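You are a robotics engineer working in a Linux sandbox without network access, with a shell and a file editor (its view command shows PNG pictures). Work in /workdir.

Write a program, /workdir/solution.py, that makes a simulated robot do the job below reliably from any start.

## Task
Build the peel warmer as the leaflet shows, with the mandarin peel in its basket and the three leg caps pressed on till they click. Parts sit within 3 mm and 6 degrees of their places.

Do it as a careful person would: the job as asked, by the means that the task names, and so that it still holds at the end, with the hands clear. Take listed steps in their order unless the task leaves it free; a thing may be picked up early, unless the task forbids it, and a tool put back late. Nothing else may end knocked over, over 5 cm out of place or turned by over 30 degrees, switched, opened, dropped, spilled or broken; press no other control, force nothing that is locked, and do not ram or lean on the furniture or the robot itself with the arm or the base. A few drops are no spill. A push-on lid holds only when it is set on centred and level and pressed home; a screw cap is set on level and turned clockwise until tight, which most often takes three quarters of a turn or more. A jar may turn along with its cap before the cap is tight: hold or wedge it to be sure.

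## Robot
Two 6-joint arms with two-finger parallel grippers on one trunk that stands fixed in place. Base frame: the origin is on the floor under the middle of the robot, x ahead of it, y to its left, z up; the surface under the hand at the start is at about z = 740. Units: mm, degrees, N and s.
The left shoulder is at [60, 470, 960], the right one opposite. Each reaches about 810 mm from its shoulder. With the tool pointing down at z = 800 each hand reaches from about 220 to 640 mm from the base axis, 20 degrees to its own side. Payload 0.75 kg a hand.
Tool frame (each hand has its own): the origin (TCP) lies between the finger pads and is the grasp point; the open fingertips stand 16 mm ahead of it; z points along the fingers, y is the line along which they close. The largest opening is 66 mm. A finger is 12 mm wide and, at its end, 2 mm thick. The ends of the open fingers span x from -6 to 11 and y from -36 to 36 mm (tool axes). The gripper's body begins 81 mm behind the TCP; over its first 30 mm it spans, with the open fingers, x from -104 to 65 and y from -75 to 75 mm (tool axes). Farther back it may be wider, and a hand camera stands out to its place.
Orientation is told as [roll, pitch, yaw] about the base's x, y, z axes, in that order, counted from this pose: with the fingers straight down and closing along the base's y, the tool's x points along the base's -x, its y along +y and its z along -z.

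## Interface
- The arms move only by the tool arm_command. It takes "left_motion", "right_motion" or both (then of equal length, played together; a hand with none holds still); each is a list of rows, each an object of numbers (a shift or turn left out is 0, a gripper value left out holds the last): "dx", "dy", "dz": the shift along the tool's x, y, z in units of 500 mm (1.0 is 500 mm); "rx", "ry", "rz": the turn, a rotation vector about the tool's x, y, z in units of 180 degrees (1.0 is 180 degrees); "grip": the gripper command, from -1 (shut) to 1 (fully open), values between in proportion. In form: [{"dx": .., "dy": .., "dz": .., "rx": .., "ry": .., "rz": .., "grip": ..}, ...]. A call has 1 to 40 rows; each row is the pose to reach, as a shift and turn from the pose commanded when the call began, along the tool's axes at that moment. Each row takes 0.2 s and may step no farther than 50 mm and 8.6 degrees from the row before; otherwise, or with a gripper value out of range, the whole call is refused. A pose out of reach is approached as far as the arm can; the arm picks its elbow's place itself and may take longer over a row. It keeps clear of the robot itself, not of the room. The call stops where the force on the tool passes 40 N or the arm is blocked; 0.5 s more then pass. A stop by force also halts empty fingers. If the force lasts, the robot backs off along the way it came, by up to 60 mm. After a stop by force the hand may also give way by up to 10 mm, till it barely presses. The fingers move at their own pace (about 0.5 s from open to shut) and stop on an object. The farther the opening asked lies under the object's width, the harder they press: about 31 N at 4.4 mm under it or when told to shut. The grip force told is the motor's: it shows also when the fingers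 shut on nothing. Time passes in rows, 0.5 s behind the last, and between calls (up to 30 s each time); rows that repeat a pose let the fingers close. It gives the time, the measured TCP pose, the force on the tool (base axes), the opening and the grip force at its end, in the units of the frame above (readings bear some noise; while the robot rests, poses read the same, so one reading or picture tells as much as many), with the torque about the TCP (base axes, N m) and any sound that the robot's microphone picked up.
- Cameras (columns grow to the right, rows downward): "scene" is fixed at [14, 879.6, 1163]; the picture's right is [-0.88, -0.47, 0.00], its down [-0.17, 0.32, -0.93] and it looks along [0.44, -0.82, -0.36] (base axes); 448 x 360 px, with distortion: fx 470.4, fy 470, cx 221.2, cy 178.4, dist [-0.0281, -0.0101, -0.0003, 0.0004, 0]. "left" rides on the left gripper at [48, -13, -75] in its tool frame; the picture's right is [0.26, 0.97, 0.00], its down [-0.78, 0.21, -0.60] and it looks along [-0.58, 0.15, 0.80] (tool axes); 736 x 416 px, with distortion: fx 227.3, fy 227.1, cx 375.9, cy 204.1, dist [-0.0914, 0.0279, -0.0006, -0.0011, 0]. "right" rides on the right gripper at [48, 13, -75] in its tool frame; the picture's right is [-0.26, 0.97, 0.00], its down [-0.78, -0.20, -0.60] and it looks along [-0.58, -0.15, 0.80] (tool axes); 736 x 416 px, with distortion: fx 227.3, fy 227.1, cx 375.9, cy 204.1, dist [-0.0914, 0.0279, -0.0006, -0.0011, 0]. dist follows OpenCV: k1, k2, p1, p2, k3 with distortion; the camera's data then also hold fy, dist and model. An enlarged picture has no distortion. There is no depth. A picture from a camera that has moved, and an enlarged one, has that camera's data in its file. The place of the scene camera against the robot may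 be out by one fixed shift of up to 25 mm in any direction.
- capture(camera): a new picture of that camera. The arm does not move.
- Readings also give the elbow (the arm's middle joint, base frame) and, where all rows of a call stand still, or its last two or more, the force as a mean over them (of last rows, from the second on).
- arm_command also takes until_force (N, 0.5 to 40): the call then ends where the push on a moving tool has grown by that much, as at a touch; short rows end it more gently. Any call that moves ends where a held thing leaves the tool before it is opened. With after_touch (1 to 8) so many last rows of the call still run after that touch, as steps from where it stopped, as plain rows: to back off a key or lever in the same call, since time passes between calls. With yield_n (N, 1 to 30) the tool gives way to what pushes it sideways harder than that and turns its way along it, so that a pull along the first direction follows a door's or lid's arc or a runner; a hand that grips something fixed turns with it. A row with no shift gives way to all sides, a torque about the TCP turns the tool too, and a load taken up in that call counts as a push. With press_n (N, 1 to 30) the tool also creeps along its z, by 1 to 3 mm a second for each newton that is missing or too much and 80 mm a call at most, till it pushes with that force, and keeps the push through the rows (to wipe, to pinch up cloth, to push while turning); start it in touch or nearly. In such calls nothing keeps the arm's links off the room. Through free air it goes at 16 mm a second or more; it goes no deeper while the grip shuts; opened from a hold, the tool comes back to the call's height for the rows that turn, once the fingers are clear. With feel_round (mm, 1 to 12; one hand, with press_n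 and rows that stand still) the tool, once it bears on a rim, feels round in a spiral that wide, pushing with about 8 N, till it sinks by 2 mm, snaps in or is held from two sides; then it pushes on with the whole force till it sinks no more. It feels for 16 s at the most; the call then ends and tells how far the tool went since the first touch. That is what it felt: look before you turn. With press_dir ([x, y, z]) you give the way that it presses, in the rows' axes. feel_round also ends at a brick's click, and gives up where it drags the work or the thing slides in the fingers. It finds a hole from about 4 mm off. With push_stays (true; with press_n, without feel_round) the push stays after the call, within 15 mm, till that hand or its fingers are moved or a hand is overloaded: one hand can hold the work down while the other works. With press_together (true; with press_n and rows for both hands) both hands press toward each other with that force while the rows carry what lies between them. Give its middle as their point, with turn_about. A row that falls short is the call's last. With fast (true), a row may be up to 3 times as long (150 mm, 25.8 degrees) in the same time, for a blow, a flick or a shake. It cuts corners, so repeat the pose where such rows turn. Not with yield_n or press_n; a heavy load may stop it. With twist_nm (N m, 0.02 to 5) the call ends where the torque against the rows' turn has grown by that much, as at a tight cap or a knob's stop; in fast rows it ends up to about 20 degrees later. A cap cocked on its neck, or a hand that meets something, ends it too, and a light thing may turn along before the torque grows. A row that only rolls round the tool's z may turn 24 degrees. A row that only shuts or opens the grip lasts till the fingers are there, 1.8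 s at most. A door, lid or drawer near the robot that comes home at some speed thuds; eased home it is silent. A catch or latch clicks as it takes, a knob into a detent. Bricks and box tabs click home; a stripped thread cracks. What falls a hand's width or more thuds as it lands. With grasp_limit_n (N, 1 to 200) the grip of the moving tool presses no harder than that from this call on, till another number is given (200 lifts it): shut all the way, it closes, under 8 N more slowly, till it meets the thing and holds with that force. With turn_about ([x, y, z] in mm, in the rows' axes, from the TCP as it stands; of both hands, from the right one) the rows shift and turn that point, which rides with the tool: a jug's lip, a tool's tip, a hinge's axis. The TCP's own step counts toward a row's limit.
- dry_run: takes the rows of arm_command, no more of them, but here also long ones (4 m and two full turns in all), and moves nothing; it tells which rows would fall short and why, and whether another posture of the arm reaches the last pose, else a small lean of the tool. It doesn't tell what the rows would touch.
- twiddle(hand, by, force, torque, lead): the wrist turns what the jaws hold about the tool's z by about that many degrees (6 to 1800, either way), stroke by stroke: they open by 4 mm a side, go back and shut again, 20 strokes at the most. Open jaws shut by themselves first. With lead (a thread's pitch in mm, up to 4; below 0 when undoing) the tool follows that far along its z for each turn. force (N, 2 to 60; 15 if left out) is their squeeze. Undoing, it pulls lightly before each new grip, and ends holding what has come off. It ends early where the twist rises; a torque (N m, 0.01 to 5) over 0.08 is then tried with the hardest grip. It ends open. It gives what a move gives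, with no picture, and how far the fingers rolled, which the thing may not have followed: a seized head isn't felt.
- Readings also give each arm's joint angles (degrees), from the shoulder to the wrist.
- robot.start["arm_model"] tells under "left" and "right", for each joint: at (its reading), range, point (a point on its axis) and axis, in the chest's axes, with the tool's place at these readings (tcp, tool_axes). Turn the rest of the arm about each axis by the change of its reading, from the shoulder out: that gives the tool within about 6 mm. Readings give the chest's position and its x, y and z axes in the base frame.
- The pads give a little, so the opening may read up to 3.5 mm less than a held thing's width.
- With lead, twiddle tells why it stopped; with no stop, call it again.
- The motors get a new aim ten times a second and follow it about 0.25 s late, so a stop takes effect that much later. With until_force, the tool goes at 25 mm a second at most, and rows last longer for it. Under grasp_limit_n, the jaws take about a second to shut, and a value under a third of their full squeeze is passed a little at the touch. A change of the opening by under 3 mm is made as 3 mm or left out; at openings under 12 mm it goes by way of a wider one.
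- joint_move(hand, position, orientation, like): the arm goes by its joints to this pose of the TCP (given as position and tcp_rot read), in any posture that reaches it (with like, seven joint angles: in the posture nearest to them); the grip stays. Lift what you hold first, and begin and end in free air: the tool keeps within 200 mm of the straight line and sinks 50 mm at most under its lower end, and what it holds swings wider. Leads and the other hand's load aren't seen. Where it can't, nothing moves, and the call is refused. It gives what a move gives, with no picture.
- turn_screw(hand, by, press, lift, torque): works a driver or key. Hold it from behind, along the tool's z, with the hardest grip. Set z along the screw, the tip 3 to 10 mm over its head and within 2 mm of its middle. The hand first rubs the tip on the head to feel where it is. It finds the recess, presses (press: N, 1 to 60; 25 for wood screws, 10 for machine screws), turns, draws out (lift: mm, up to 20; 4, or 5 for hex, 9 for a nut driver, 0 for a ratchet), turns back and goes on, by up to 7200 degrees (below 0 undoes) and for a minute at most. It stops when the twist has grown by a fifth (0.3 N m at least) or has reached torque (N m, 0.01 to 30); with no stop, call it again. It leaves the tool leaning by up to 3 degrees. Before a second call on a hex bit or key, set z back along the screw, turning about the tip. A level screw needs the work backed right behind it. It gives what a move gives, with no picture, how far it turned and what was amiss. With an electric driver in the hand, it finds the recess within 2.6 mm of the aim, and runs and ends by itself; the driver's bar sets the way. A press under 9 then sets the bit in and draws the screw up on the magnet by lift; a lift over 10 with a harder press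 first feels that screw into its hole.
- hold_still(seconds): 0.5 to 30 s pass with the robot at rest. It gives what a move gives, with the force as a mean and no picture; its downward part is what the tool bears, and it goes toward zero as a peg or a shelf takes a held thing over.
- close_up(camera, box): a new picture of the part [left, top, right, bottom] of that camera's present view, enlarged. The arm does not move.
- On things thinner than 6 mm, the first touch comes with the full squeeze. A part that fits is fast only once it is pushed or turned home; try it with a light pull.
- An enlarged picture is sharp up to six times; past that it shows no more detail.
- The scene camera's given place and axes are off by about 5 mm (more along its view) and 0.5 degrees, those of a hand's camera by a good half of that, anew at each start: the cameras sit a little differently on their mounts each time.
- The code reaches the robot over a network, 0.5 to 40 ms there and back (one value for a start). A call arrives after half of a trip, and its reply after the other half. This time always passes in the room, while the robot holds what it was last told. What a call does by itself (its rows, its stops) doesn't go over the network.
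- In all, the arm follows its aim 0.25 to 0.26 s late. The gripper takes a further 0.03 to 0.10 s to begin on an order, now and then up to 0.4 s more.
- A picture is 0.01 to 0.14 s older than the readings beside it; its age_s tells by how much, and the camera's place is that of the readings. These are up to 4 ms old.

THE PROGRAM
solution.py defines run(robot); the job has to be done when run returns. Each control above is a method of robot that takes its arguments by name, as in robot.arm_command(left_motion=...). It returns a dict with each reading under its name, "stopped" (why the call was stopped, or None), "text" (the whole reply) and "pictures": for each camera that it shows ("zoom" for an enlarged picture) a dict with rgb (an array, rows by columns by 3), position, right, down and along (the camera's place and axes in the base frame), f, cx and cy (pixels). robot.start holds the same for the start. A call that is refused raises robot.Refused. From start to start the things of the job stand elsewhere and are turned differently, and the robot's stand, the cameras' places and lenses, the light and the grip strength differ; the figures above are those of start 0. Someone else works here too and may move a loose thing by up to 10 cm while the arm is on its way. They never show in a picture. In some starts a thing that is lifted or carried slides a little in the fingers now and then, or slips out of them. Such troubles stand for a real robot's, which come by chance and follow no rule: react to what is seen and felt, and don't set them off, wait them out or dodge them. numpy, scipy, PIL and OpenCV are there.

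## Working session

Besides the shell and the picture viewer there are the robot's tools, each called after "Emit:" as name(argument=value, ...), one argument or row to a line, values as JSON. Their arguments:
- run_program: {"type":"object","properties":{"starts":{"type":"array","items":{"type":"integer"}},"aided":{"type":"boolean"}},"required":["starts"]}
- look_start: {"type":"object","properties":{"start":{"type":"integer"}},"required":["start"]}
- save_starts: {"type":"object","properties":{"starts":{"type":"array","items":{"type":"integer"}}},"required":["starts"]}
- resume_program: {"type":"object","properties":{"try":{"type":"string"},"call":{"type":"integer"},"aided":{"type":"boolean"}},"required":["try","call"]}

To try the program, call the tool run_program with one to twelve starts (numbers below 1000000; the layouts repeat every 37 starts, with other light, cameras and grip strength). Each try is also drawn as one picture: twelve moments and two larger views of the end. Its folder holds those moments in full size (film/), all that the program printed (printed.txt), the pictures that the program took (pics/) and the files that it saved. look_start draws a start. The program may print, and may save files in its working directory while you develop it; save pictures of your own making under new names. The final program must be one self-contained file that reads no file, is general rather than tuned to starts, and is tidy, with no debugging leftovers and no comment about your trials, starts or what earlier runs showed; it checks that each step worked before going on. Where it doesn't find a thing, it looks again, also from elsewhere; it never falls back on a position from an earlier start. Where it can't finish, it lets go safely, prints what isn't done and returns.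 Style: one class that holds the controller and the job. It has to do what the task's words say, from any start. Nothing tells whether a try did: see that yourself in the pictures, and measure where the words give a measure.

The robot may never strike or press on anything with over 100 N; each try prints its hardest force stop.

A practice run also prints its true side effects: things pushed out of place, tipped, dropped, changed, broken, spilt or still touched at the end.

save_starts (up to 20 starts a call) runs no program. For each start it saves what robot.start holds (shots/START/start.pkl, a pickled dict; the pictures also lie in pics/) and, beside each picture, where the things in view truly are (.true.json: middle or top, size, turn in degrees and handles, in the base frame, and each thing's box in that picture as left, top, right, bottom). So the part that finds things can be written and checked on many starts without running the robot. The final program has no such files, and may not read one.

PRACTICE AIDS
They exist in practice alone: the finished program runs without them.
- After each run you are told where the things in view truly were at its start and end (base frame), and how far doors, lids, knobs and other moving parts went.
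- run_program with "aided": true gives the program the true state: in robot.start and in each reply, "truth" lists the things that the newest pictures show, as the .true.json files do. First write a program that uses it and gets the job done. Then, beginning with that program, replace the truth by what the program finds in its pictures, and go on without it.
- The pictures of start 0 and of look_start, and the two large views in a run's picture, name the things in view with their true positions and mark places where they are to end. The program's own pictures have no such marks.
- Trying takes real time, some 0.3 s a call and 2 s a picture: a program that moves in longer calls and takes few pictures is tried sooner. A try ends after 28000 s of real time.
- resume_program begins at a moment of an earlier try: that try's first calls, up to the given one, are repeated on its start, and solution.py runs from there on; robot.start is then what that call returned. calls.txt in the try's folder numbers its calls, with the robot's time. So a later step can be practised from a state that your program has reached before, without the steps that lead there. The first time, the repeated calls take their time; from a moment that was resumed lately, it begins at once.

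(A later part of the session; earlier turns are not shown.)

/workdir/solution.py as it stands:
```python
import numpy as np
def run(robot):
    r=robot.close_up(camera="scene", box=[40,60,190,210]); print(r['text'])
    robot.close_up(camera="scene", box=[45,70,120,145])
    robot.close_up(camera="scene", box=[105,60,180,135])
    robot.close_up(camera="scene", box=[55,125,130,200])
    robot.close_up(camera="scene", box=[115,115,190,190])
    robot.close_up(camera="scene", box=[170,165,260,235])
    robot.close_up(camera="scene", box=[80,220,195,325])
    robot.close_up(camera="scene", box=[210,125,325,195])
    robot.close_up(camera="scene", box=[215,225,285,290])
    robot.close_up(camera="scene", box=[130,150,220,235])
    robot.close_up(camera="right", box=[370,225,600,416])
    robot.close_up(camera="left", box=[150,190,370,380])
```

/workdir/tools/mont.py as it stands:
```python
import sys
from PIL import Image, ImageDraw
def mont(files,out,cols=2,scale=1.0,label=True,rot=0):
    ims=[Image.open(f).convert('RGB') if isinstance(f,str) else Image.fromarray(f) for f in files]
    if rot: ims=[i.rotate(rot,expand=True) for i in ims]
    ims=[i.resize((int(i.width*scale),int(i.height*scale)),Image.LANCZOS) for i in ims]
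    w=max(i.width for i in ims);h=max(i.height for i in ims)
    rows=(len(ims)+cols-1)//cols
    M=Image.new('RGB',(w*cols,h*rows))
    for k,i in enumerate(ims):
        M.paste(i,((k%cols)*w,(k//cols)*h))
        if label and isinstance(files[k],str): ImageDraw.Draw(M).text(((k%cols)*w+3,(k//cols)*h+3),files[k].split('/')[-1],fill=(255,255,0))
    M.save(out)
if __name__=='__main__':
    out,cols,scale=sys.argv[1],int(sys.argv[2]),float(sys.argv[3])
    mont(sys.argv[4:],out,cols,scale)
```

View /workdir/scratch/a.png

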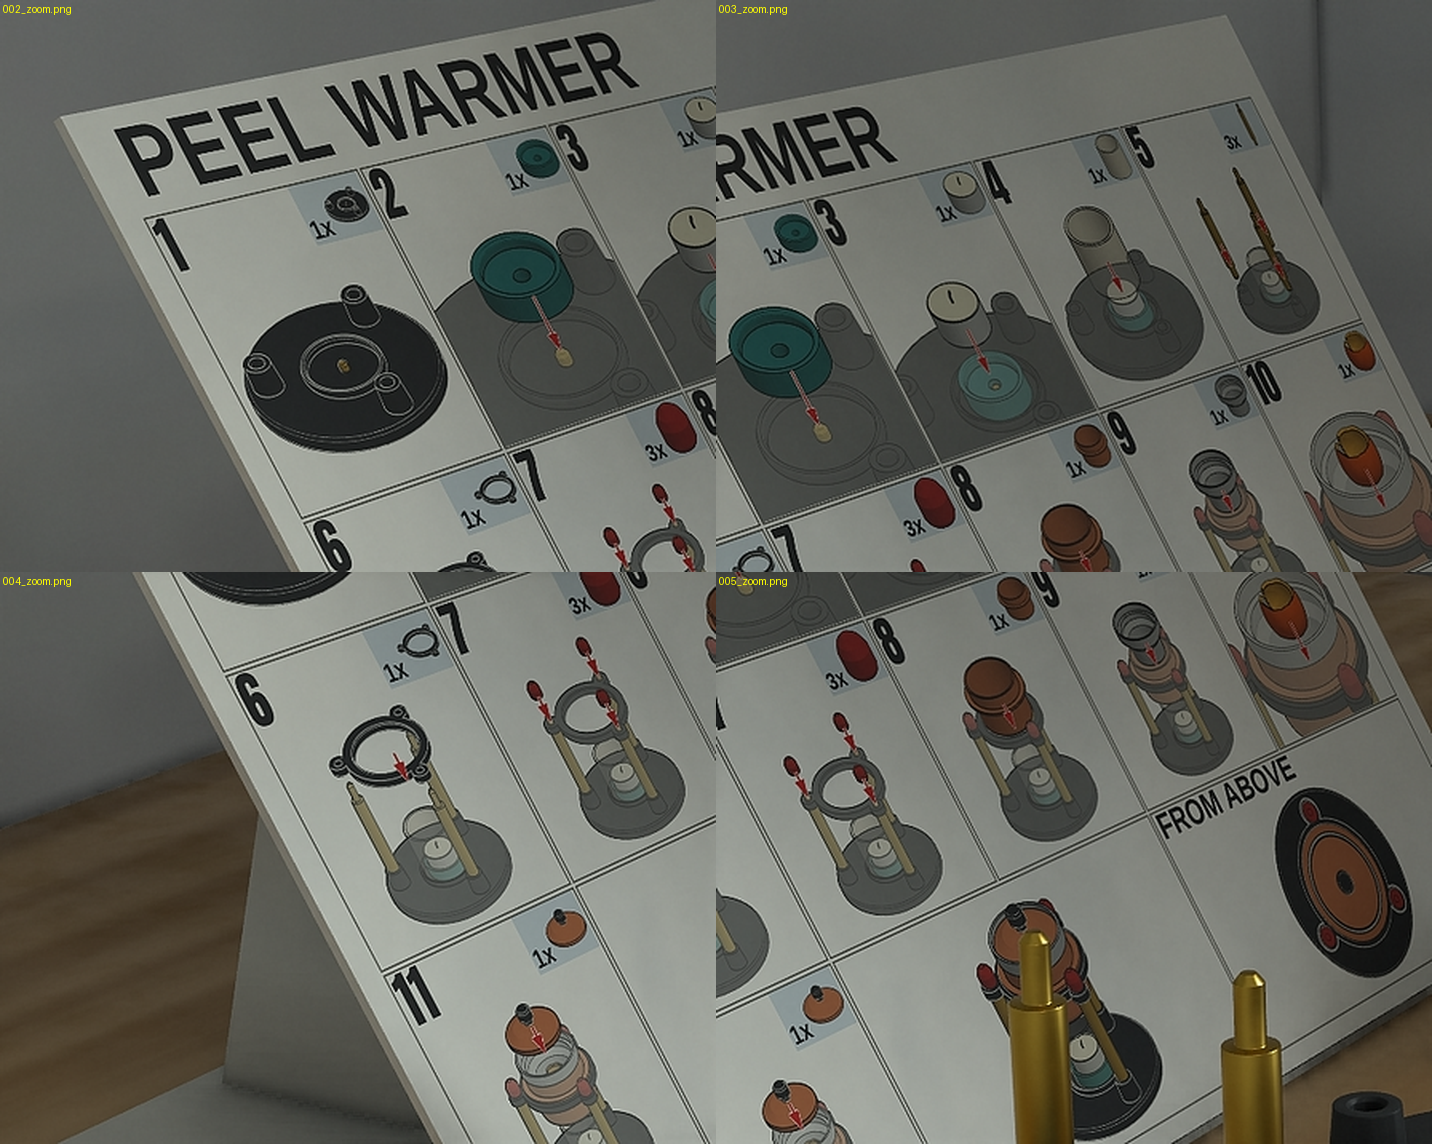

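View /workdir/scratch/b.png

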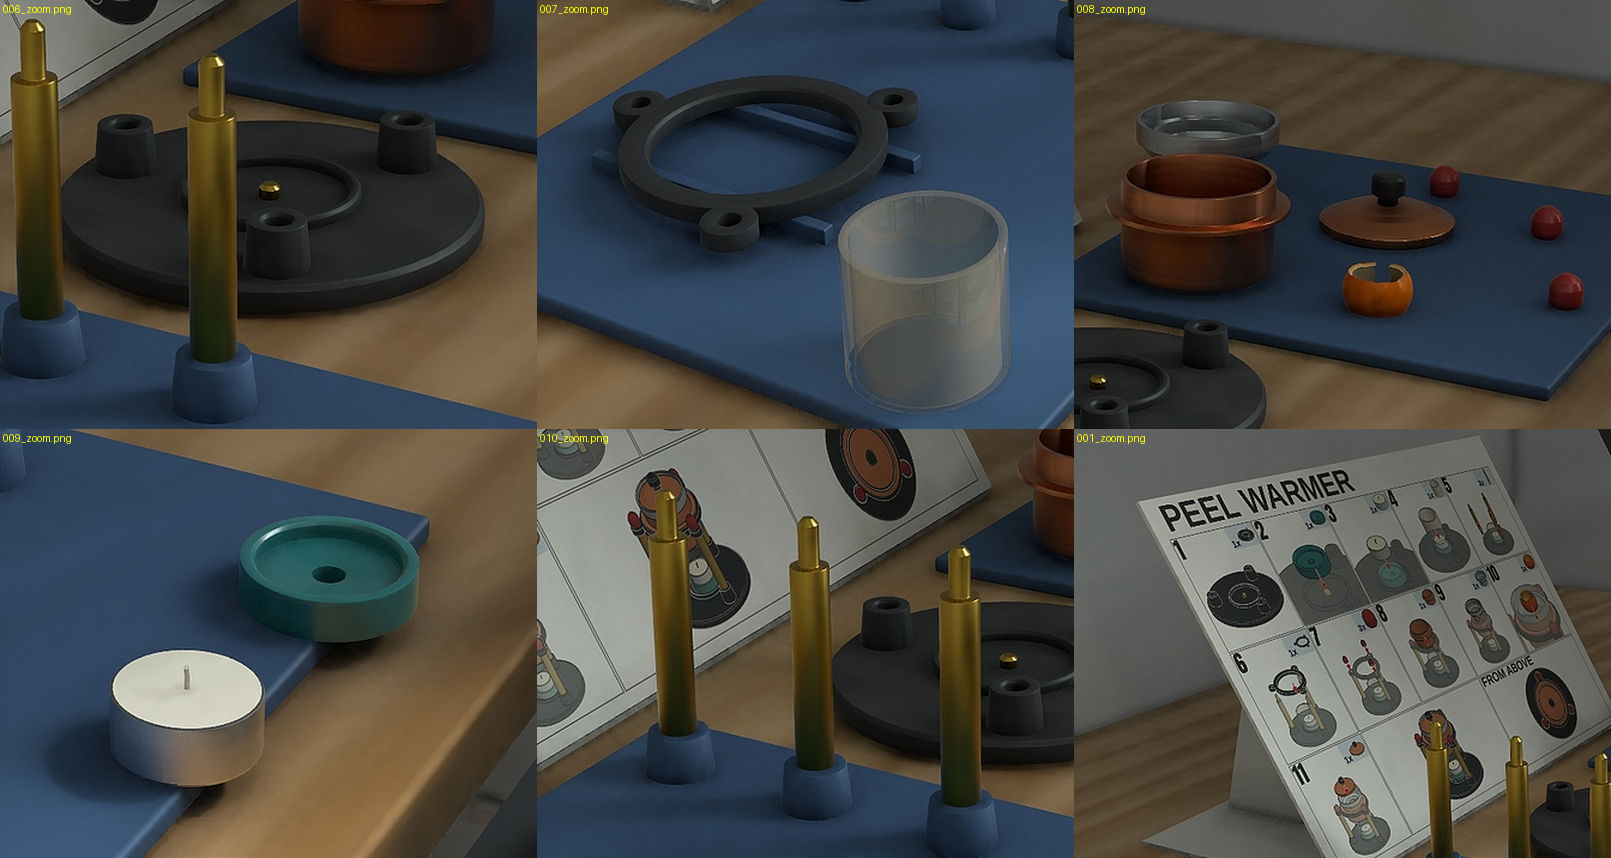

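```bash
cd /workdir; cat > tools/explib.py <<'E'
import numpy as np, pickle, time
from scipy.spatial.transform import Rotation as Rot
R0=np.diag([-1.,1.,-1.])
def rpy(r): return Rot.from_euler('xyz',r,degrees=True).as_matrix()@R0
def torpy(R): return Rot.from_matrix(R@R0).as_euler('xyz',degrees=True)
np.set_printoptions(precision=1,suppress=True,linewidth=200)
class X:
    def __init__(s,robot):
        s.r=robot; s.last=robot.start; s.log=[]
        s.cmd={h:s.pose(h) for h in('left','right')}
    def pose(s,h): return np.array(s.last[h+'_position'],float),rpy(s.last[h+'_tcp_rot'])
    def rec(s,tag,res,**k):
        if 'left_position' in res: s.last=res
        d={a:b for a,b in res.items() if a!='text'}
        d['tag']=tag; d['state']={a:b for a,b in s.last.items() if a not in('pictures','text','truth')}; d['cmd']={h:(p.copy(),R.copy()) for h,(p,R) in s.cmd.items()}; d.update(k)
        s.log.append(d); return res
    def rows(s,h,p,R,step=30,ang=6,hold=1,grip=None):
        p0,Rc=s.cmd[h]
        d=Rc.T@(np.array(p,float)-p0); rv=Rot.from_matrix(Rc.T@R).as_rotvec(degrees=True)
        n=int(max(1,np.ceil(np.linalg.norm(d)/step),np.ceil(np.linalg.norm(rv)/ang)))
        rows=[]
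        for i in list(range(1,n+1))+[n]*hold:
            a=i/n
            row=dict(zip(('dx','dy','dz','rx','ry','rz'),map(float,np.r_[d*a/500,rv*a/180])))
            if grip is not None: row['grip']=float(grip)
            rows.append(row)
        return rows
    def go(s,h,p,R,step=30,ang=6,hold=1,grip=None,tag='go',**k):
        rows=s.rows(h,p,R,step,ang,hold,grip)
        res=s.r.arm_command(**{h+'_motion':rows},**k)
        s.cmd[h]=(np.array(p,float),R.copy())
        s.rec(tag,res,hand=h)
        return res
    def show(s,h,tag=''):
        p,R=s.pose(h); pc,Rc=s.cmd[h]
        print(f"{tag} t={s.last['time']} p={p} rpy={torpy(R)} err={p-pc} rerr={Rot.from_matrix(R@Rc.T).as_rotvec(degrees=True)} F={np.array(s.last[h+'_ft_force'])} w={s.last[h+'_gripper_width']} q={s.last[h+'_joint angles']} {s.last.get('stopped')}")
    def cap(s,c,tag='cap'): return s.rec(tag,s.r.capture(camera=c),cam=c)
    def zoom(s,c,box,tag='zoom'): return s.rec(tag,s.r.close_up(camera=c,box=[int(round(b)) for b in box]),cam=c,box=box)
    def save(s): pickle.dump(s.log,open('log.pkl','wb'))
E
cat tools/explib.py > solution.py; cat >> solution.py <<'E'
def run(robot):
    x=X(robot)
    t=time.time()
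    r=x.go('left',[400,150,1000],rpy([0,0,0])); print(r['text']); print(r.keys(), list(r['pictures'].keys()), time.time()-t)
    x.show('left')
    p=np.array([400.,150,1000])
    for ax in range(3):
        for d in [1,1,1,1,2,2,-1,-1,-1,-1,-2,-2,-4,-4,8]:
            p[ax]+=d
            x.go('left',p,rpy([0,0,0]),hold=0); x.show('left',f'ax{ax} {d}')
    print(time.time()-t)
    r=robot.hold_still(seconds=2); x.rec('hold',r); x.show('left','hold')
    t=time.time()
    r=x.cap('left'); print(r['text'],r.keys(),time.time()-t)
    t=time.time()
    r=x.zoom('left',[300,100,423,170]); print(r['text'],r.keys(),time.time()-t, {k:v for k,v in r['pictures']['zoom'].items() if k!='rgb'})
    x.save()
E
```

```text
(no output)
```

Emit:
run_program(
  starts=[0],
  aided=true,
)

```text
start 0: the program ran to its end; ended at 38 s after 49 calls; force stops 0; side effects: none; picture: runs/004_start0/film.png
truly, at the start (base frame, mm): peel warmer base middle [476.0, 67.0, 755.0], turned -89.0 degrees; tealight holder middle [297.0, 232.0, 754.0], turned 115.0 degrees; tealight middle [298.0, 316.0, 756.0], turned 105.0 degrees; glass chimney middle [344.0, 449.0, 774.0], turned 126.0 degrees; brass leg middle [415.0, 215.0, 807.0], turned -90.0 degrees; brass leg middle [480.0, 215.0, 807.0], turned -90.0 degrees; brass leg middle [545.0, 215.0, 807.0], turned -90.0 degrees; pot ring middle [489.0, 375.0, 759.0], turned -90.0 degrees; copper pot middle [510.0, -108.0, 776.0], turned -90.0 degrees; steeping basket middle [565.0, -232.0, 772.0], turned 107.0 degrees; mandarin peel middle [404.0, -107.0, 758.0], turned 103.0 degrees; copper lid middle [447.0, -229.0, 764.0], turned -87.0 degrees; leg cap middle [361.0, -260.0, 757.0], turned 146.0 degrees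; leg cap middle [440.0, -305.0, 757.0], turned 78.0 degrees; leg cap middle [317.0, -156.0, 757.0], turned -54.0 degrees; peel warmer parts board middle [435.0, -200.0, 744.0], turned -90.0 degrees
truly, at the end (base frame, mm): peel warmer base middle [476.0, 67.0, 755.0], turned -89.0 degrees; tealight holder middle [297.0, 232.0, 754.0], turned 115.0 degrees; tealight middle [298.0, 316.0, 756.0], turned 105.0 degrees; glass chimney middle [344.0, 449.0, 774.0], turned 126.0 degrees; brass leg middle [415.0, 215.0, 807.0], turned -90.0 degrees; brass leg middle [480.0, 215.0, 807.0], turned -90.0 degrees; brass leg middle [545.0, 215.0, 807.0], turned -90.0 degrees; pot ring middle [489.0, 375.0, 759.0], turned -90.0 degrees; copper pot middle [510.0, -108.0, 776.0], turned -90.0 degrees; steeping basket middle [565.0, -232.0, 772.0], turned 107.0 degrees; mandarin peel middle [404.0, -107.0, 758.0], turned 103.0 degrees; copper lid middle [447.0, -229.0, 764.0], turned -87.0 degrees; leg cap middle [361.0, -260.0, 757.0], turned 146.0 degrees; leg cap middle [440.0, -305.0, 757.0], turned 78.0 degrees; leg cap middle [317.0, -156.0, 757.0], turned -54.0 degrees; peel warmer parts board middle [435.0, 330.0, 753.0], turned -90.0 degrees
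1] rerr=[ 0.9  0.9 -0.1] F=[-1.   0.1 -3. ] w=66.0 q=[43.4, 22.8, 0.0, 70.4, 0.0, 88.1, 43.2] None
ax2 2 t=28.3 p=[ 399.5  149.1 1000.7] rpy=[ 0.7  0.8 -0.2] err=[-0.5 -0.9 -7.3] rerr=[ 0.7  0.8 -0.2] F=[-1.   0.6 -3.2] w=66.0 q=[43.4, 22.8, 0.0, 69.7, 0.0, 88.6, 43.2] None
ax2 -1 t=29.0 p=[ 399.5  149.1 1000.9] rpy=[ 0.7  0.7 -0.2] err=[-0.5 -0.9 -6.1] rerr=[ 0.7  0.7 -0.2] F=[-2.3  0.5 -3. ] w=66.0 q=[43.4, 22.8, 0.0, 69.7, 0.0, 88.6, 43.2] None
ax2 -1 t=29.8 p=[ 399.9  148.8 1001.1] rpy=[ 0.6  0.6 -0.2] err=[-0.1 -1.2 -4.9] rerr=[ 0.6  0.6 -0.2] F=[ 4.3 -3.5  0.8] w=66.0 q=[43.4, 22.8, 0.0, 69.7, 0.0, 88.5, 43.2] None
ax2 -1 t=30.5 p=[ 399.9  148.4 1001. ] rpy=[ 0.5  0.6 -0.2] err=[-0.1 -1.6 -4. ] rerr=[ 0.5  0.6 -0.2] F=[ 3.9 -3.5  0.5] w=66.0 q=[43.4, 22.8, 0.0, 69.7, 0.0, 88.4, 43.2] None
ax2 -1 t=31.2 p=[ 400.2  148.1 1000.7] rpy=[ 0.5  0.5 -0.2] err=[ 0.2 -1.9 -3.3] rerr=[ 0.5  0.5 -0.2] F=[ 6.4 -5.2  2.5] w=66.0 q=[43.4, 22.8, 0.0, 69.8, 0.0, 88.1, 43.2] None
ax2 -2 t=32.0 p=[400.4 148.2 999.2] rpy=[ 0.4  0.4 -0.2] err=[ 0.4 -1.8 -2.8] rerr=[ 0.4  0.4 -0.2] F=[ 5.3 -5.5  2.9] w=66.0 q=[43.4, 22.8, 0.0, 70.0, 0.0, 87.9, 43.2] None
ax2 -2 t=32.7 p=[400.2 148.6 997.6] rpy=[ 0.4  0.4 -0.2] err=[ 0.2 -1.4 -2.4] rerr=[ 0.4  0.4 -0.2] F=[ 4.5 -4.7  2. ] w=66.0 q=[43.4, 22.8, 0.0, 70.4, 0.0, 87.5, 43.2] None
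ax2 -4 t=33.5 p=[400.4 148.5 993.5] rpy=[ 0.4  0.4 -0.1] err=[ 0.4 -1.5 -2.5] rerr=[ 0.4  0.4 -0.1] F=[ 5.1 -4.8  2.3] w=66.0 q=[43.4, 22.8, 0.0, 71.1, 0.0, 86.7, 43.2] None
ax2 -4 t=34.2 p=[400.  148.5 989.3] rpy=[ 0.4  0.4 -0.1] err=[ 0.  -1.5 -2.7] rerr=[ 0.4  0.4 -0.1] F=[ 5.8 -5.2  2. ] w=66.0 q=[43.4, 22.8, 0.0, 71.9, 0.0, 85.9, 43.2] None
ax2 8 t=35.0 p=[398.8 149.8 992.3] rpy=[ 0.7  0.7 -0.1] err=[-1.2 -0.2 -7.7] rerr=[ 0.7  0.7 -0.1] F=[-1.1  0.9 -2.5] w=66.0 q=[43.4, 22.7, 0.0, 71.4, 0.0, 86.9, 43.2] None
23.397542238235474
hold t=37.5 p=[399.4 149.5 994.5] rpy=[ 0.6  0.6 -0.1] err=[-0.6 -0.5 -5.5] rerr=[ 0.6  0.6 -0.1] F=[-1.5  1.4 -3. ] w=66.0 q=[43.4, 22.7, 0.0, 71.1, 0.0, 87.2, 43.2] None
taken dict_keys(['stopped', 'text', 'taken', 'truth', 'pictures']) 0.6351726055145264
5.72 times; it has an f, cx and cy of its own dict_keys(['stopped', 'text', '5.72 times; it has an f, cx and cy of its own', 'truth', 'pictures']) 0.4462435245513916 {'position': array([ 353.4,  135.2, 1069. ]), 'right': array([-0.3,  1. ,  0. ]), 'down': array([0.8, 0.2, 0.6]), 'along': array([ 0.6,  0.2, -0.8]), 'f': 1299.6, 'cx': 452.5, 'cy': 611.7, 'age_s': 0.028}
```

```bash
cd /workdir; head -54 runs/004_start0/printed.txt | cut -c1-175; ls runs/004_start0 runs/004_start0/pics
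```

```text
time: 1.4
left_position: [398.5, 152.5, 1002.0]
left_tcp_rot: [0.3, 0.2, -0.3]
left_ft_force: [-6.7, 5.7, -0.7]
left_torque: [0.13, 0.1, 0.0]
left_gripper_width: 66.0
left_gripper_force: 0.0
left_joint angles: [43.2, 21.6, 0.0, 71.3, 0.0, 87.5, 42.8]
left_elbow: [181.1, 356.1, 1217.0]
right_position: [345.6, -69.1, 1008.2]
right_tcp_rot: [-0.9, 0.6, 0.2]
right_ft_force: [-4.5, -4.4, -2.7]
right_torque: [0.16, -0.1, 0.01]
right_gripper_width: 66.0
right_gripper_force: 0.0
right_joint angles: [54.6, 28.7, 0.0, 58.7, 0.0, 93.7, 54.3]
right_elbow: [174.1, -310.1, 1195.0]
left joints allow a turn about the tool's z of: [210.0, -130.0]
chest position: [-0.0, -0.0, 960.1]
chest axes: [[1.0, 0.0, 0.0], [0.0, 1.0, 0.0], [0.0, 0.0, 1.0]]
dict_keys(['stopped', 'text', 'time', 'left_position', 'left_tcp_rot', 'left_ft_force', 'left_torque', 'left_gripper_width', 'left_gripper_force', 'left_joint angles', 'left_e
 t=1.4 p=[ 398.5  152.5 1002. ] rpy=[ 0.3  0.2 -0.3] err=[-1.5  2.5  2. ] rerr=[ 0.3  0.2 -0.3] F=[-6.7  5.7 -0.7] w=66.0 q=[43.2, 21.6, 0.0, 71.3, 0.0, 87.5, 42.8] None
ax0 1 t=2.1 p=[ 399.6  151.5 1002.1] rpy=[ 0.2  0.1 -0.3] err=[-1.4  1.5  2.1] rerr=[ 0.2  0.1 -0.3] F=[-6.3  5.5 -2.8] w=66.0 q=[43.2, 21.8, 0.0, 71.0, 0.0, 87.5, 42.8] None
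ax0 1 t=2.9 p=[ 401.   150.2 1002.4] rpy=[ 0.1  0.  -0.3] err=[-1.   0.2  2.4] rerr=[ 0.1 -0.  -0.3] F=[-6.7  6.  -2.5] w=66.0 q=[43.2, 22.1, 0.0, 70.5, 0.0, 87.5, 42.8] None
ax0 1 t=3.6 p=[ 401.   150.1 1002.4] rpy=[ 0.1  0.  -0.3] err=[-2.   0.1  2.4] rerr=[ 0.1 -0.  -0.3] F=[-6.   5.6 -2.5] w=66.0 q=[43.2, 22.1, 0.0, 70.5, 0.0, 87.5, 42.8] None
ax0 1 t=4.4 p=[ 402.1  150.  1001.5] rpy=[ 0.1  0.  -0.2] err=[-1.9  0.   1.5] rerr=[ 0.1 -0.  -0.2] F=[-6.8  5.1 -1.7] w=66.0 q=[43.1, 22.4, 0.0, 70.2, 0.0, 87.5, 42.8] None
ax0 2 t=5.1 p=[ 403.6  149.4 1002.3] rpy=[ 0.   0.  -0.2] err=[-2.4 -0.6  2.3] rerr=[ 0.   0.  -0.2] F=[-7.1  5.4 -1.9] w=66.0 q=[43.0, 22.6, 0.0, 69.7, 0.0, 87.7, 42.8] None
ax0 2 t=5.9 p=[ 406.3  150.1 1001.7] rpy=[ 0.   0.  -0.1] err=[-1.7  0.1  1.7] rerr=[ 0.   0.  -0.1] F=[-7.4  5.7 -2.8] w=66.0 q=[42.8, 23.0, 0.0, 69.2, 0.0, 87.9, 42.6] None
ax0 -1 t=6.6 p=[ 406.4  150.  1001.7] rpy=[ 0.   0.  -0.1] err=[-0.6  0.   1.7] rerr=[ 0.   0.  -0.1] F=[-2.   1.  -0.8] w=66.0 q=[42.8, 23.0, 0.0, 69.2, 0.0, 87.9, 42.6] None
ax0 -1 t=7.4 p=[ 406.4  150.  1001.7] rpy=[ 0.   0.  -0.1] err=[0.4 0.  1.7] rerr=[ 0.   0.  -0.1] F=[ 0.6 -0.5  0.6] w=66.0 q=[42.8, 23.0, 0.0, 69.2, 0.0, 87.9, 42.6] None
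ax0 -1 t=8.1 p=[ 405.9  150.3 1000.8] rpy=[ 0.2  0.1 -0.1] err=[0.9 0.3 0.8] rerr=[ 0.2  0.1 -0.1] F=[ 3.8 -3.6  2.1] w=66.0 q=[42.8, 23.0, 0.0, 69.3, 0.0, 87.9, 42.6] None
ax0 -1 t=8.8 p=[ 405.4  149.5 1000.6] rpy=[ 0.2  0.1 -0.2] err=[ 1.4 -0.5  0.6] rerr=[ 0.2  0.1 -0.2] F=[ 3.4 -3.   2.3] w=66.0 q=[42.9, 23.0, 0.0, 69.3, 0.0, 87.8, 42.6] None
ax0 -2 t=9.6 p=[403.8 149.5 998.2] rpy=[ 0.4  0.4 -0.2] err=[ 1.8 -0.5 -1.8] rerr=[ 0.4  0.4 -0.2] F=[ 5.5 -4.9  2.4] w=66.0 q=[43.0, 23.0, 0.0, 69.8, 0.0, 87.7, 42.7] None
ax0 -2 t=10.3 p=[401.2 149.8 993.3] rpy=[ 0.8  0.8 -0.2] err=[ 1.2 -0.2 -6.7] rerr=[ 0.8  0.8 -0.2] F=[ 7.5 -6.8  1.6] w=66.0 q=[43.2, 23.0, 0.0, 70.7, 0.0, 87.4, 42.9] None
ax0 -4 t=11.1 p=[397.8 149.8 992.7] rpy=[ 0.9  0.9 -0.3] err=[ 1.8 -0.2 -7.3] rerr=[ 0.9  0.9 -0.3] F=[ 8.1 -7.5  1.1] w=66.0 q=[43.5, 22.7, 0.0, 71.5, 0.0, 87.1, 43.2] None
ax0 -4 t=11.8 p=[393.5 149.2 992.4] rpy=[ 0.9  0.9 -0.3] err=[ 1.5 -0.8 -7.6] rerr=[ 0.9  0.9 -0.3] F=[ 8.3 -7.6  0.8] w=66.0 q=[43.9, 22.1, 0.0, 72.4, 0.0, 86.8, 43.6] None
ax0 8 t=12.6 p=[397.9 150.1 997.2] rpy=[ 0.3  0.3 -0.1] err=[-2.1  0.1 -2.8] rerr=[ 0.3  0.3 -0.1] F=[-4.7  4.5 -2.3] w=66.0 q=[43.4, 22.0, 0.0, 71.6, 0.0, 86.9, 43.3] None
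ax1 1 t=13.3 p=[398.3 150.3 997.5] rpy=[ 0.3  0.3 -0.2] err=[-1.7 -0.7 -2.5] rerr=[ 0.3  0.3 -0.2] F=[-1.6  2.  -1.5] w=66.0 q=[43.4, 22.0, 0.0, 71.5, 0.0, 86.9, 43.2] None
ax1 1 t=14.1 p=[398.7 150.5 997.7] rpy=[ 0.3  0.3 -0.2] err=[-1.3 -1.5 -2.3] rerr=[ 0.3  0.3 -0.2] F=[-1.5  1.6 -1.7] w=66.0 q=[43.3, 22.0, 0.0, 71.5, 0.0, 86.9, 43.1] None
ax1 1 t=14.8 p=[399.4 151.  997.7] rpy=[ 0.3  0.3 -0.2] err=[-0.6 -2.  -2.3] rerr=[ 0.3  0.3 -0.2] F=[ 1.2 -1.3  0.2] w=66.0 q=[43.2, 22.0, 0.0, 71.5, 0.0, 86.9, 43.0] None
ax1 1 t=15.6 p=[400.  151.8 997.6] rpy=[ 0.3  0.3 -0.1] err=[ 0.  -2.2 -2.4] rerr=[ 0.3  0.3 -0.1] F=[ 1.3 -1.9  0. ] w=66.0 q=[43.1, 22.0, 0.0, 71.5, 0.0, 86.9, 42.9] None
ax1 2 t=16.3 p=[399.9 153.8 995.7] rpy=[ 0.5  0.5 -0.1] err=[-0.1 -2.2 -4.3] rerr=[ 0.5  0.5 -0.1] F=[ 6.1 -5.6  2.1] w=66.0 q=[42.9, 22.0, 0.0, 71.9, 0.0, 86.9, 42.8] None
ax1 2 t=17.1 p=[400.1 155.8 993.6] rpy=[ 0.8  0.8 -0.1] err=[ 0.1 -2.2 -6.4] rerr=[ 0.8  0.8 -0.1] F=[ 7.  -7.1  1.1] w=66.0 q=[42.7, 22.0, 0.0, 72.3, 0.0, 86.8, 42.6] None
ax1 -1 t=17.8 p=[400.1 156.  993.3] rpy=[ 0.8  0.8 -0.1] err=[ 0.1 -1.  -6.7] rerr=[ 0.8  0.8 -0.1] F=[ 3.7 -3.3 -0.9] w=66.0 q=[42.7, 22.0, 0.0, 72.4, 0.0, 86.7, 42.5] None
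ax1 -1 t=18.6 p=[400.1 156.  993.4] rpy=[ 0.8  0.8 -0.1] err=[ 0.1  0.  -6.6] rerr=[ 0.8  0.8 -0.1] F=[-0.9  0.  -3. ] w=66.0 q=[42.7, 22.0, 0.0, 72.4, 0.0, 86.7, 42.5] None
ax1 -1 t=19.3 p=[400.  155.6 994.4] rpy=[ 0.6  0.7 -0.1] err=[ 0.   0.6 -5.6] rerr=[ 0.6  0.7 -0.1] F=[-1.7  1.8 -2.9] w=66.0 q=[42.7, 21.9, 0.0, 72.3, 0.0, 86.8, 42.5] None
ax1 -1 t=20.0 p=[400.5 155.2 995.7] rpy=[ 0.5  0.6 -0.1] err=[ 0.5  1.2 -4.3] rerr=[ 0.5  0.6 -0.1] F=[-3.4  3.2 -3.6] w=66.0 q=[42.7, 21.9, 0.0, 72.0, 0.0, 86.8, 42.5] None
ax1 -2 t=20.8 p=[399.8 153.3 997.1] rpy=[ 0.4  0.4 -0.2] err=[-0.2  1.3 -2.9] rerr=[ 0.4  0.4 -0.2] F=[-2.9  4.  -2. ] w=66.0 q=[43.0, 21.9, 0.0, 71.8, 0.0, 86.9, 42.7] None
ax1 -2 t=21.6 p=[399.9 151.5 999.8] rpy=[ 0.2  0.2 -0.2] err=[-0.1  1.5 -0.2] rerr=[ 0.2  0.2 -0.2] F=[-4.5  4.9 -3.4] w=66.0 q=[43.1, 21.9, 0.0, 71.2, 0.0, 87.1, 42.9] None
ax1 -4 t=22.3 p=[ 399.8  147.7 1001.3] rpy=[ 0.1  0.  -0.3] err=[-0.2  1.7  1.3] rerr=[ 0.1 -0.  -0.3] F=[-6.5  6.6 -2. ] w=66.0 q=[43.5, 22.3, 0.0, 70.4, 0.0, 87.4, 43.2] Non
ax1 -4 t=23.0 p=[ 399.8  143.8 1001.8] rpy=[ 0.   0.  -0.3] err=[-0.2  1.8  1.8] rerr=[ 0.   0.  -0.3] F=[-6.1  5.6 -3.4] w=66.0 q=[43.8, 22.9, 0.0, 69.4, 0.0, 87.8, 43.5] Non
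ax1 8 t=23.8 p=[400.5 148.  995.4] rpy=[ 0.5  0.6 -0.1] err=[ 0.5 -2.  -4.6] rerr=[ 0.5  0.6 -0.1] F=[ 6.4 -4.9  2.5] w=66.0 q=[43.4, 22.9, 0.0, 70.5, 0.0, 87.4, 43.3] None
ax2 1 t=24.5 p=[400.4 148.2 995.3] rpy=[ 0.6  0.6 -0.1] err=[ 0.4 -1.8 -5.7] rerr=[ 0.6  0.6 -0.1] F=[ 4.  -4.2 -0.5] w=66.0 q=[43.4, 22.9, 0.0, 70.6, 0.0, 87.4, 43.2] None
ax2 1 t=25.3 p=[399.6 148.6 995.5] rpy=[ 0.7  0.7 -0.1] err=[-0.4 -1.4 -6.5] rerr=[ 0.7  0.7 -0.1] F=[ 2.  -1.6 -2.4] w=66.0 q=[43.4, 22.9, 0.0, 70.6, 0.0, 87.5, 43.2] None
runs/004_start0:
calls.txt
film
film.png
log.pkl
pics
printed.txt
solution.py

runs/004_start0/pics:
000_left.json
000_left.png
000_right.json
000_right.png
000_scene.json
000_scene.png
055_left.json
055_left.png
056_zoom.json
056_zoom.png
```

```bash
cd /workdir; cat >> tools/explib.py <<'E'
def project(pic,P):
    P=np.atleast_2d(P)-pic['position']
    x,y,z=P@pic['right'],P@pic['down'],P@pic['along']
    x=x/z;y=y/z
    if 'dist' in pic:
        k1,k2,p1,p2,k3=pic['dist']; r2=x*x+y*y; g=1+k1*r2+k2*r2*r2
        x,y=x*g+2*p1*x*y+p2*(r2+2*x*x),y*g+p1*(r2+2*y*y)+2*p2*x*y
    return np.c_[pic['cx']+pic['f']*x,pic['cy']+pic.get('fy',pic['f'])*y]
def look(x,h,name,near,tag,margin=1.25):
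    r=x.cap(h,tag=tag)
    ts=[t for t in r['truth'] if t['name']==name] if isinstance(r['truth'],list) else [t for t in r['truth']['things'] if t['name']==name]
    if not ts: print('not seen',name); return
    t=min(ts,key=lambda t:np.linalg.norm(np.array(t['centre'][:2])-near[:2]))
    b=t['box'] if 'box' in t else t['boxes'][h]
    cx,cy=(b[0]+b[2])/2,(b[1]+b[3])/2
    w=max((b[2]-b[0])*margin,(b[3]-b[1])*margin*736/416,118); w=min(w,730); hh=w*416/736
    cx=np.clip(cx,w/2,736-w/2); cy=np.clip(cy,hh/2,416-hh/2)
    x.zoom(h,[cx-w/2,cy-hh/2,cx+w/2,cy+hh/2],tag=tag+'_z')
E
cat tools/explib.py > solution.py; cat >> solution.py <<'E'
def run(robot):
    x=X(robot)
    print(str(robot.start['truth'])[:600])
    L=[('left','peel warmer base',[476,67,770]),('left','tealight holder',[297,232,760]),('left','tealight',[298,316,764]),('left','glass chimney',[344,449,800]),('left','pot ring',[489,375,763]),
       ('right','leg cap',[317,-156,766]),('right','mandarin peel',[404,-107,768]),('right','copper lid',[447,-229,781]),('right','steeping basket',[565,-232,797]),('right','copper pot',[510,-108,804])]
    try:
      for h,n,p in L:
        p=np.array(p,float)
        pp,RR=x.cmd[h]
        x.go(h,[pp[0],pp[1],max(pp[2],930)],RR)
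        x.go(h,[p[0]+40,p[1],930],rpy([0,0,0]))
        look(x,h,n,p,n+' high')
        x.go(h,p+[15,0,45 if 'base' not in n else 60],rpy([0,0,0]))
        look(x,h,n,p,n+' low')
    finally: x.save()
E
```

```text
(no output)
```

Emit:
run_program(
  starts=[0],
  aided=true,
)

```text
start 0: the program crashed; ended at 3 s after 3 calls; force stops 0; side effects: none; picture: runs/005_start0/film.png
truly, at the start (base frame, mm): peel warmer base middle [476.0, 67.0, 755.0], turned -89.0 degrees; tealight holder middle [297.0, 232.0, 754.0], turned 115.0 degrees; tealight middle [298.0, 316.0, 756.0], turned 105.0 degrees; glass chimney middle [344.0, 449.0, 774.0], turned 126.0 degrees; brass leg middle [415.0, 215.0, 807.0], turned -90.0 degrees; brass leg middle [480.0, 215.0, 807.0], turned -90.0 degrees; brass leg middle [545.0, 215.0, 807.0], turned -90.0 degrees; pot ring middle [489.0, 375.0, 759.0], turned -90.0 degrees; copper pot middle [510.0, -108.0, 776.0], turned -90.0 degrees; steeping basket middle [565.0, -232.0, 772.0], turned 107.0 degrees; mandarin peel middle [404.0, -107.0, 758.0], turned 103.0 degrees; copper lid middle [447.0, -229.0, 764.0], turned -87.0 degrees; leg cap middle [361.0, -260.0, 757.0], turned 146.0 degrees; leg cap middle [440.0, -305.0, 757.0], turned 78.0 degrees; leg cap middle [317.0, -156.0, 757.0], turned -54.0 degrees; peel warmer parts board middle [435.0, -200.0, 744.0], turned -90.0 degrees
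truly, at the end (base frame, mm): peel warmer base middle [476.0, 67.0, 755.0], turned -89.0 degrees; tealight holder middle [297.0, 232.0, 754.0], turned 115.0 degrees; tealight middle [298.0, 316.0, 756.0], turned 105.0 degrees; glass chimney middle [344.0, 449.0, 774.0], turned 126.0 degrees; brass leg middle [415.0, 215.0, 807.0], turned -90.0 degrees; brass leg middle [480.0, 215.0, 807.0], turned -90.0 degrees; brass leg middle [545.0, 215.0, 807.0], turned -90.0 degrees; pot ring middle [489.0, 375.0, 759.0], turned -90.0 degrees; copper pot middle [510.0, -108.0, 776.0], turned -90.0 degrees; steeping basket middle [565.0, -232.0, 772.0], turned 107.0 degrees; mandarin peel middle [404.0, -107.0, 758.0], turned 103.0 degrees; copper lid middle [447.0, -229.0, 764.0], turned -87.0 degrees; leg cap middle [361.0, -260.0, 757.0], turned 146.0 degrees; leg cap middle [440.0, -305.0, 757.0], turned 78.0 degrees; leg cap middle [317.0, -156.0, 757.0], turned -54.0 degrees; peel warmer leaflet middle [703.0, 50.0, 873.0], turned -89.0 degrees
[{'name': 'peel warmer base', 'centre': [476.0, 67.0, 755.0], 'size': [160.0, 160.0, 30.0], 'yaw': -89.0, 'tilt': 0, 'foot_top_z': [740.0, 770.0]}, {'name': 'tealight holder', 'centre': [297.0, 232.0, 754.0], 'size': [48.0, 47.0, 12.0], 'yaw': 115.0, 'tilt': 0, 'foot_top_z': [748.0, 760.0]}, {'name': 'tealight', 'centre': [298.0, 316.0, 756.0], 'size': [38.0, 38.0, 16.0], 'yaw': 105.0, 'tilt': 0, 'foot_top_z': [748.0, 764.0]}, {'name': 'glass chimney', 'centre': [344.0, 449.0, 774.0], 'size': [58.0, 58.0, 52.0], 'yaw': 126.0, 'tilt': 0, 'foot_top_z': [748.0, 800.0]}, {'name': 'brass leg', 'cen
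Traceback (most recent call last):
  File "solution.py", line 69, in run
    look(x,h,n,p,n+' high')
    ~~~~^^^^^^^^^^^^^^^^^^^
  File "solution.py", line 53, in look
    b=t['box'] if 'box' in t else t['boxes'][h]
                                  ~^^^^^^^^^
KeyError: 'boxes'
```

```bash
cd /workdir; python3 - <<'E'
s=open('tools/explib.py').read()
i=s.index('def look(')
s=s[:i]+'''def zoom_at(x,h,pic,c,rad,tag,pad=22):
    uv=project(pic,c)[0]; d=np.linalg.norm(np.array(c)-pic['position'])
    hh=2*(rad/d*pic['f']+pad); w=min(max(hh*736/416,118),730); hh=w*416/736
    cx=np.clip(uv[0],w/2,736-w/2); cy=np.clip(uv[1],hh/2,416-hh/2)
    return x.zoom(h,[cx-w/2,cy-hh/2,cx+w/2,cy+hh/2],tag=tag)
def look(x,h,name,near,tag):
    r=x.cap(h,tag=tag)
    ts=[t for t in r['truth'] if t['name']==name]
    if not ts: print('not seen',name); return
    t=min(ts,key=lambda t:np.linalg.norm(np.array(t['centre'][:2])-near[:2]))
    zoom_at(x,h,r['pictures'][h],t['centre'],max(t['size'])/2,tag+'_z')
'''
old=open('solution.py').read()
open('tools/explib.py','w').write(s)
open('solution.py','w').write(s+old[old.index('def run('):].replace("    print(str(robot.start['truth'])[:600])\n",""))
E
```

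```text
(no output)
```

Emit:
run_program(
  starts=[0],
  aided=true,
)

```text
start 0: the program ran to its end; ended at 50 s after 70 calls; force stops 0; side effects: none; picture: runs/006_start0/film.png
truly, at the start (base frame, mm): peel warmer base middle [476.0, 67.0, 755.0], turned -89.0 degrees; tealight holder middle [297.0, 232.0, 754.0], turned 115.0 degrees; tealight middle [298.0, 316.0, 756.0], turned 105.0 degrees; glass chimney middle [344.0, 449.0, 774.0], turned 126.0 degrees; brass leg middle [415.0, 215.0, 807.0], turned -90.0 degrees; brass leg middle [480.0, 215.0, 807.0], turned -90.0 degrees; brass leg middle [545.0, 215.0, 807.0], turned -90.0 degrees; pot ring middle [489.0, 375.0, 759.0], turned -90.0 degrees; copper pot middle [510.0, -108.0, 776.0], turned -90.0 degrees; steeping basket middle [565.0, -232.0, 772.0], turned 107.0 degrees; mandarin peel middle [404.0, -107.0, 758.0], turned 103.0 degrees; copper lid middle [447.0, -229.0, 764.0], turned -87.0 degrees; leg cap middle [361.0, -260.0, 757.0], turned 146.0 degrees; leg cap middle [440.0, -305.0, 757.0], turned 78.0 degrees; leg cap middle [317.0, -156.0, 757.0], turned -54.0 degrees; peel warmer parts board middle [435.0, -200.0, 744.0], turned -90.0 degrees
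truly, at the end (base frame, mm): peel warmer base middle [476.0, 67.0, 755.0], turned -89.0 degrees; tealight holder middle [297.0, 232.0, 754.0], turned 115.0 degrees; tealight middle [298.0, 316.0, 756.0], turned 105.0 degrees; glass chimney middle [344.0, 449.0, 774.0], turned 126.0 degrees; brass leg middle [415.0, 215.0, 807.0], turned -90.0 degrees; brass leg middle [480.0, 215.0, 807.0], turned -90.0 degrees; brass leg middle [545.0, 215.0, 807.0], turned -90.0 degrees; pot ring middle [489.0, 375.0, 759.0], turned -90.0 degrees; copper pot middle [510.0, -108.0, 776.0], turned -90.0 degrees; steeping basket middle [565.0, -232.0, 772.0], turned 107.0 degrees; mandarin peel middle [404.0, -107.0, 758.0], turned 103.0 degrees; copper lid middle [447.0, -229.0, 764.0], turned -87.0 degrees; leg cap middle [361.0, -260.0, 757.0], turned 146.0 degrees; leg cap middle [440.0, -305.0, 757.0], turned 78.0 degrees; leg cap middle [317.0, -156.0, 757.0], turned -54.0 degrees; peel warmer parts board middle [435.0, 330.0, 753.0], turned -90.0 degrees
```

```bash
cd /workdir; python3 - <<'E'
import pickle,sys
sys.path.insert(0,'tools')
from mont import mont
L=pickle.load(open('runs/006_start0/log.pkl','rb'))
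Z=[d['pictures']['zoom']['rgb'] for d in L if d['tag'].endswith('low_z')]
mont(Z[:6],'scratch/a.png',2,1.0); mont(Z[6:]+[d['pictures'][d['cam']]['rgb'] for d in L if d['tag'] in('peel warmer base high','peel warmer base low')],'scratch/b.png',2,1.0)
E
```

```text
(no output)
```

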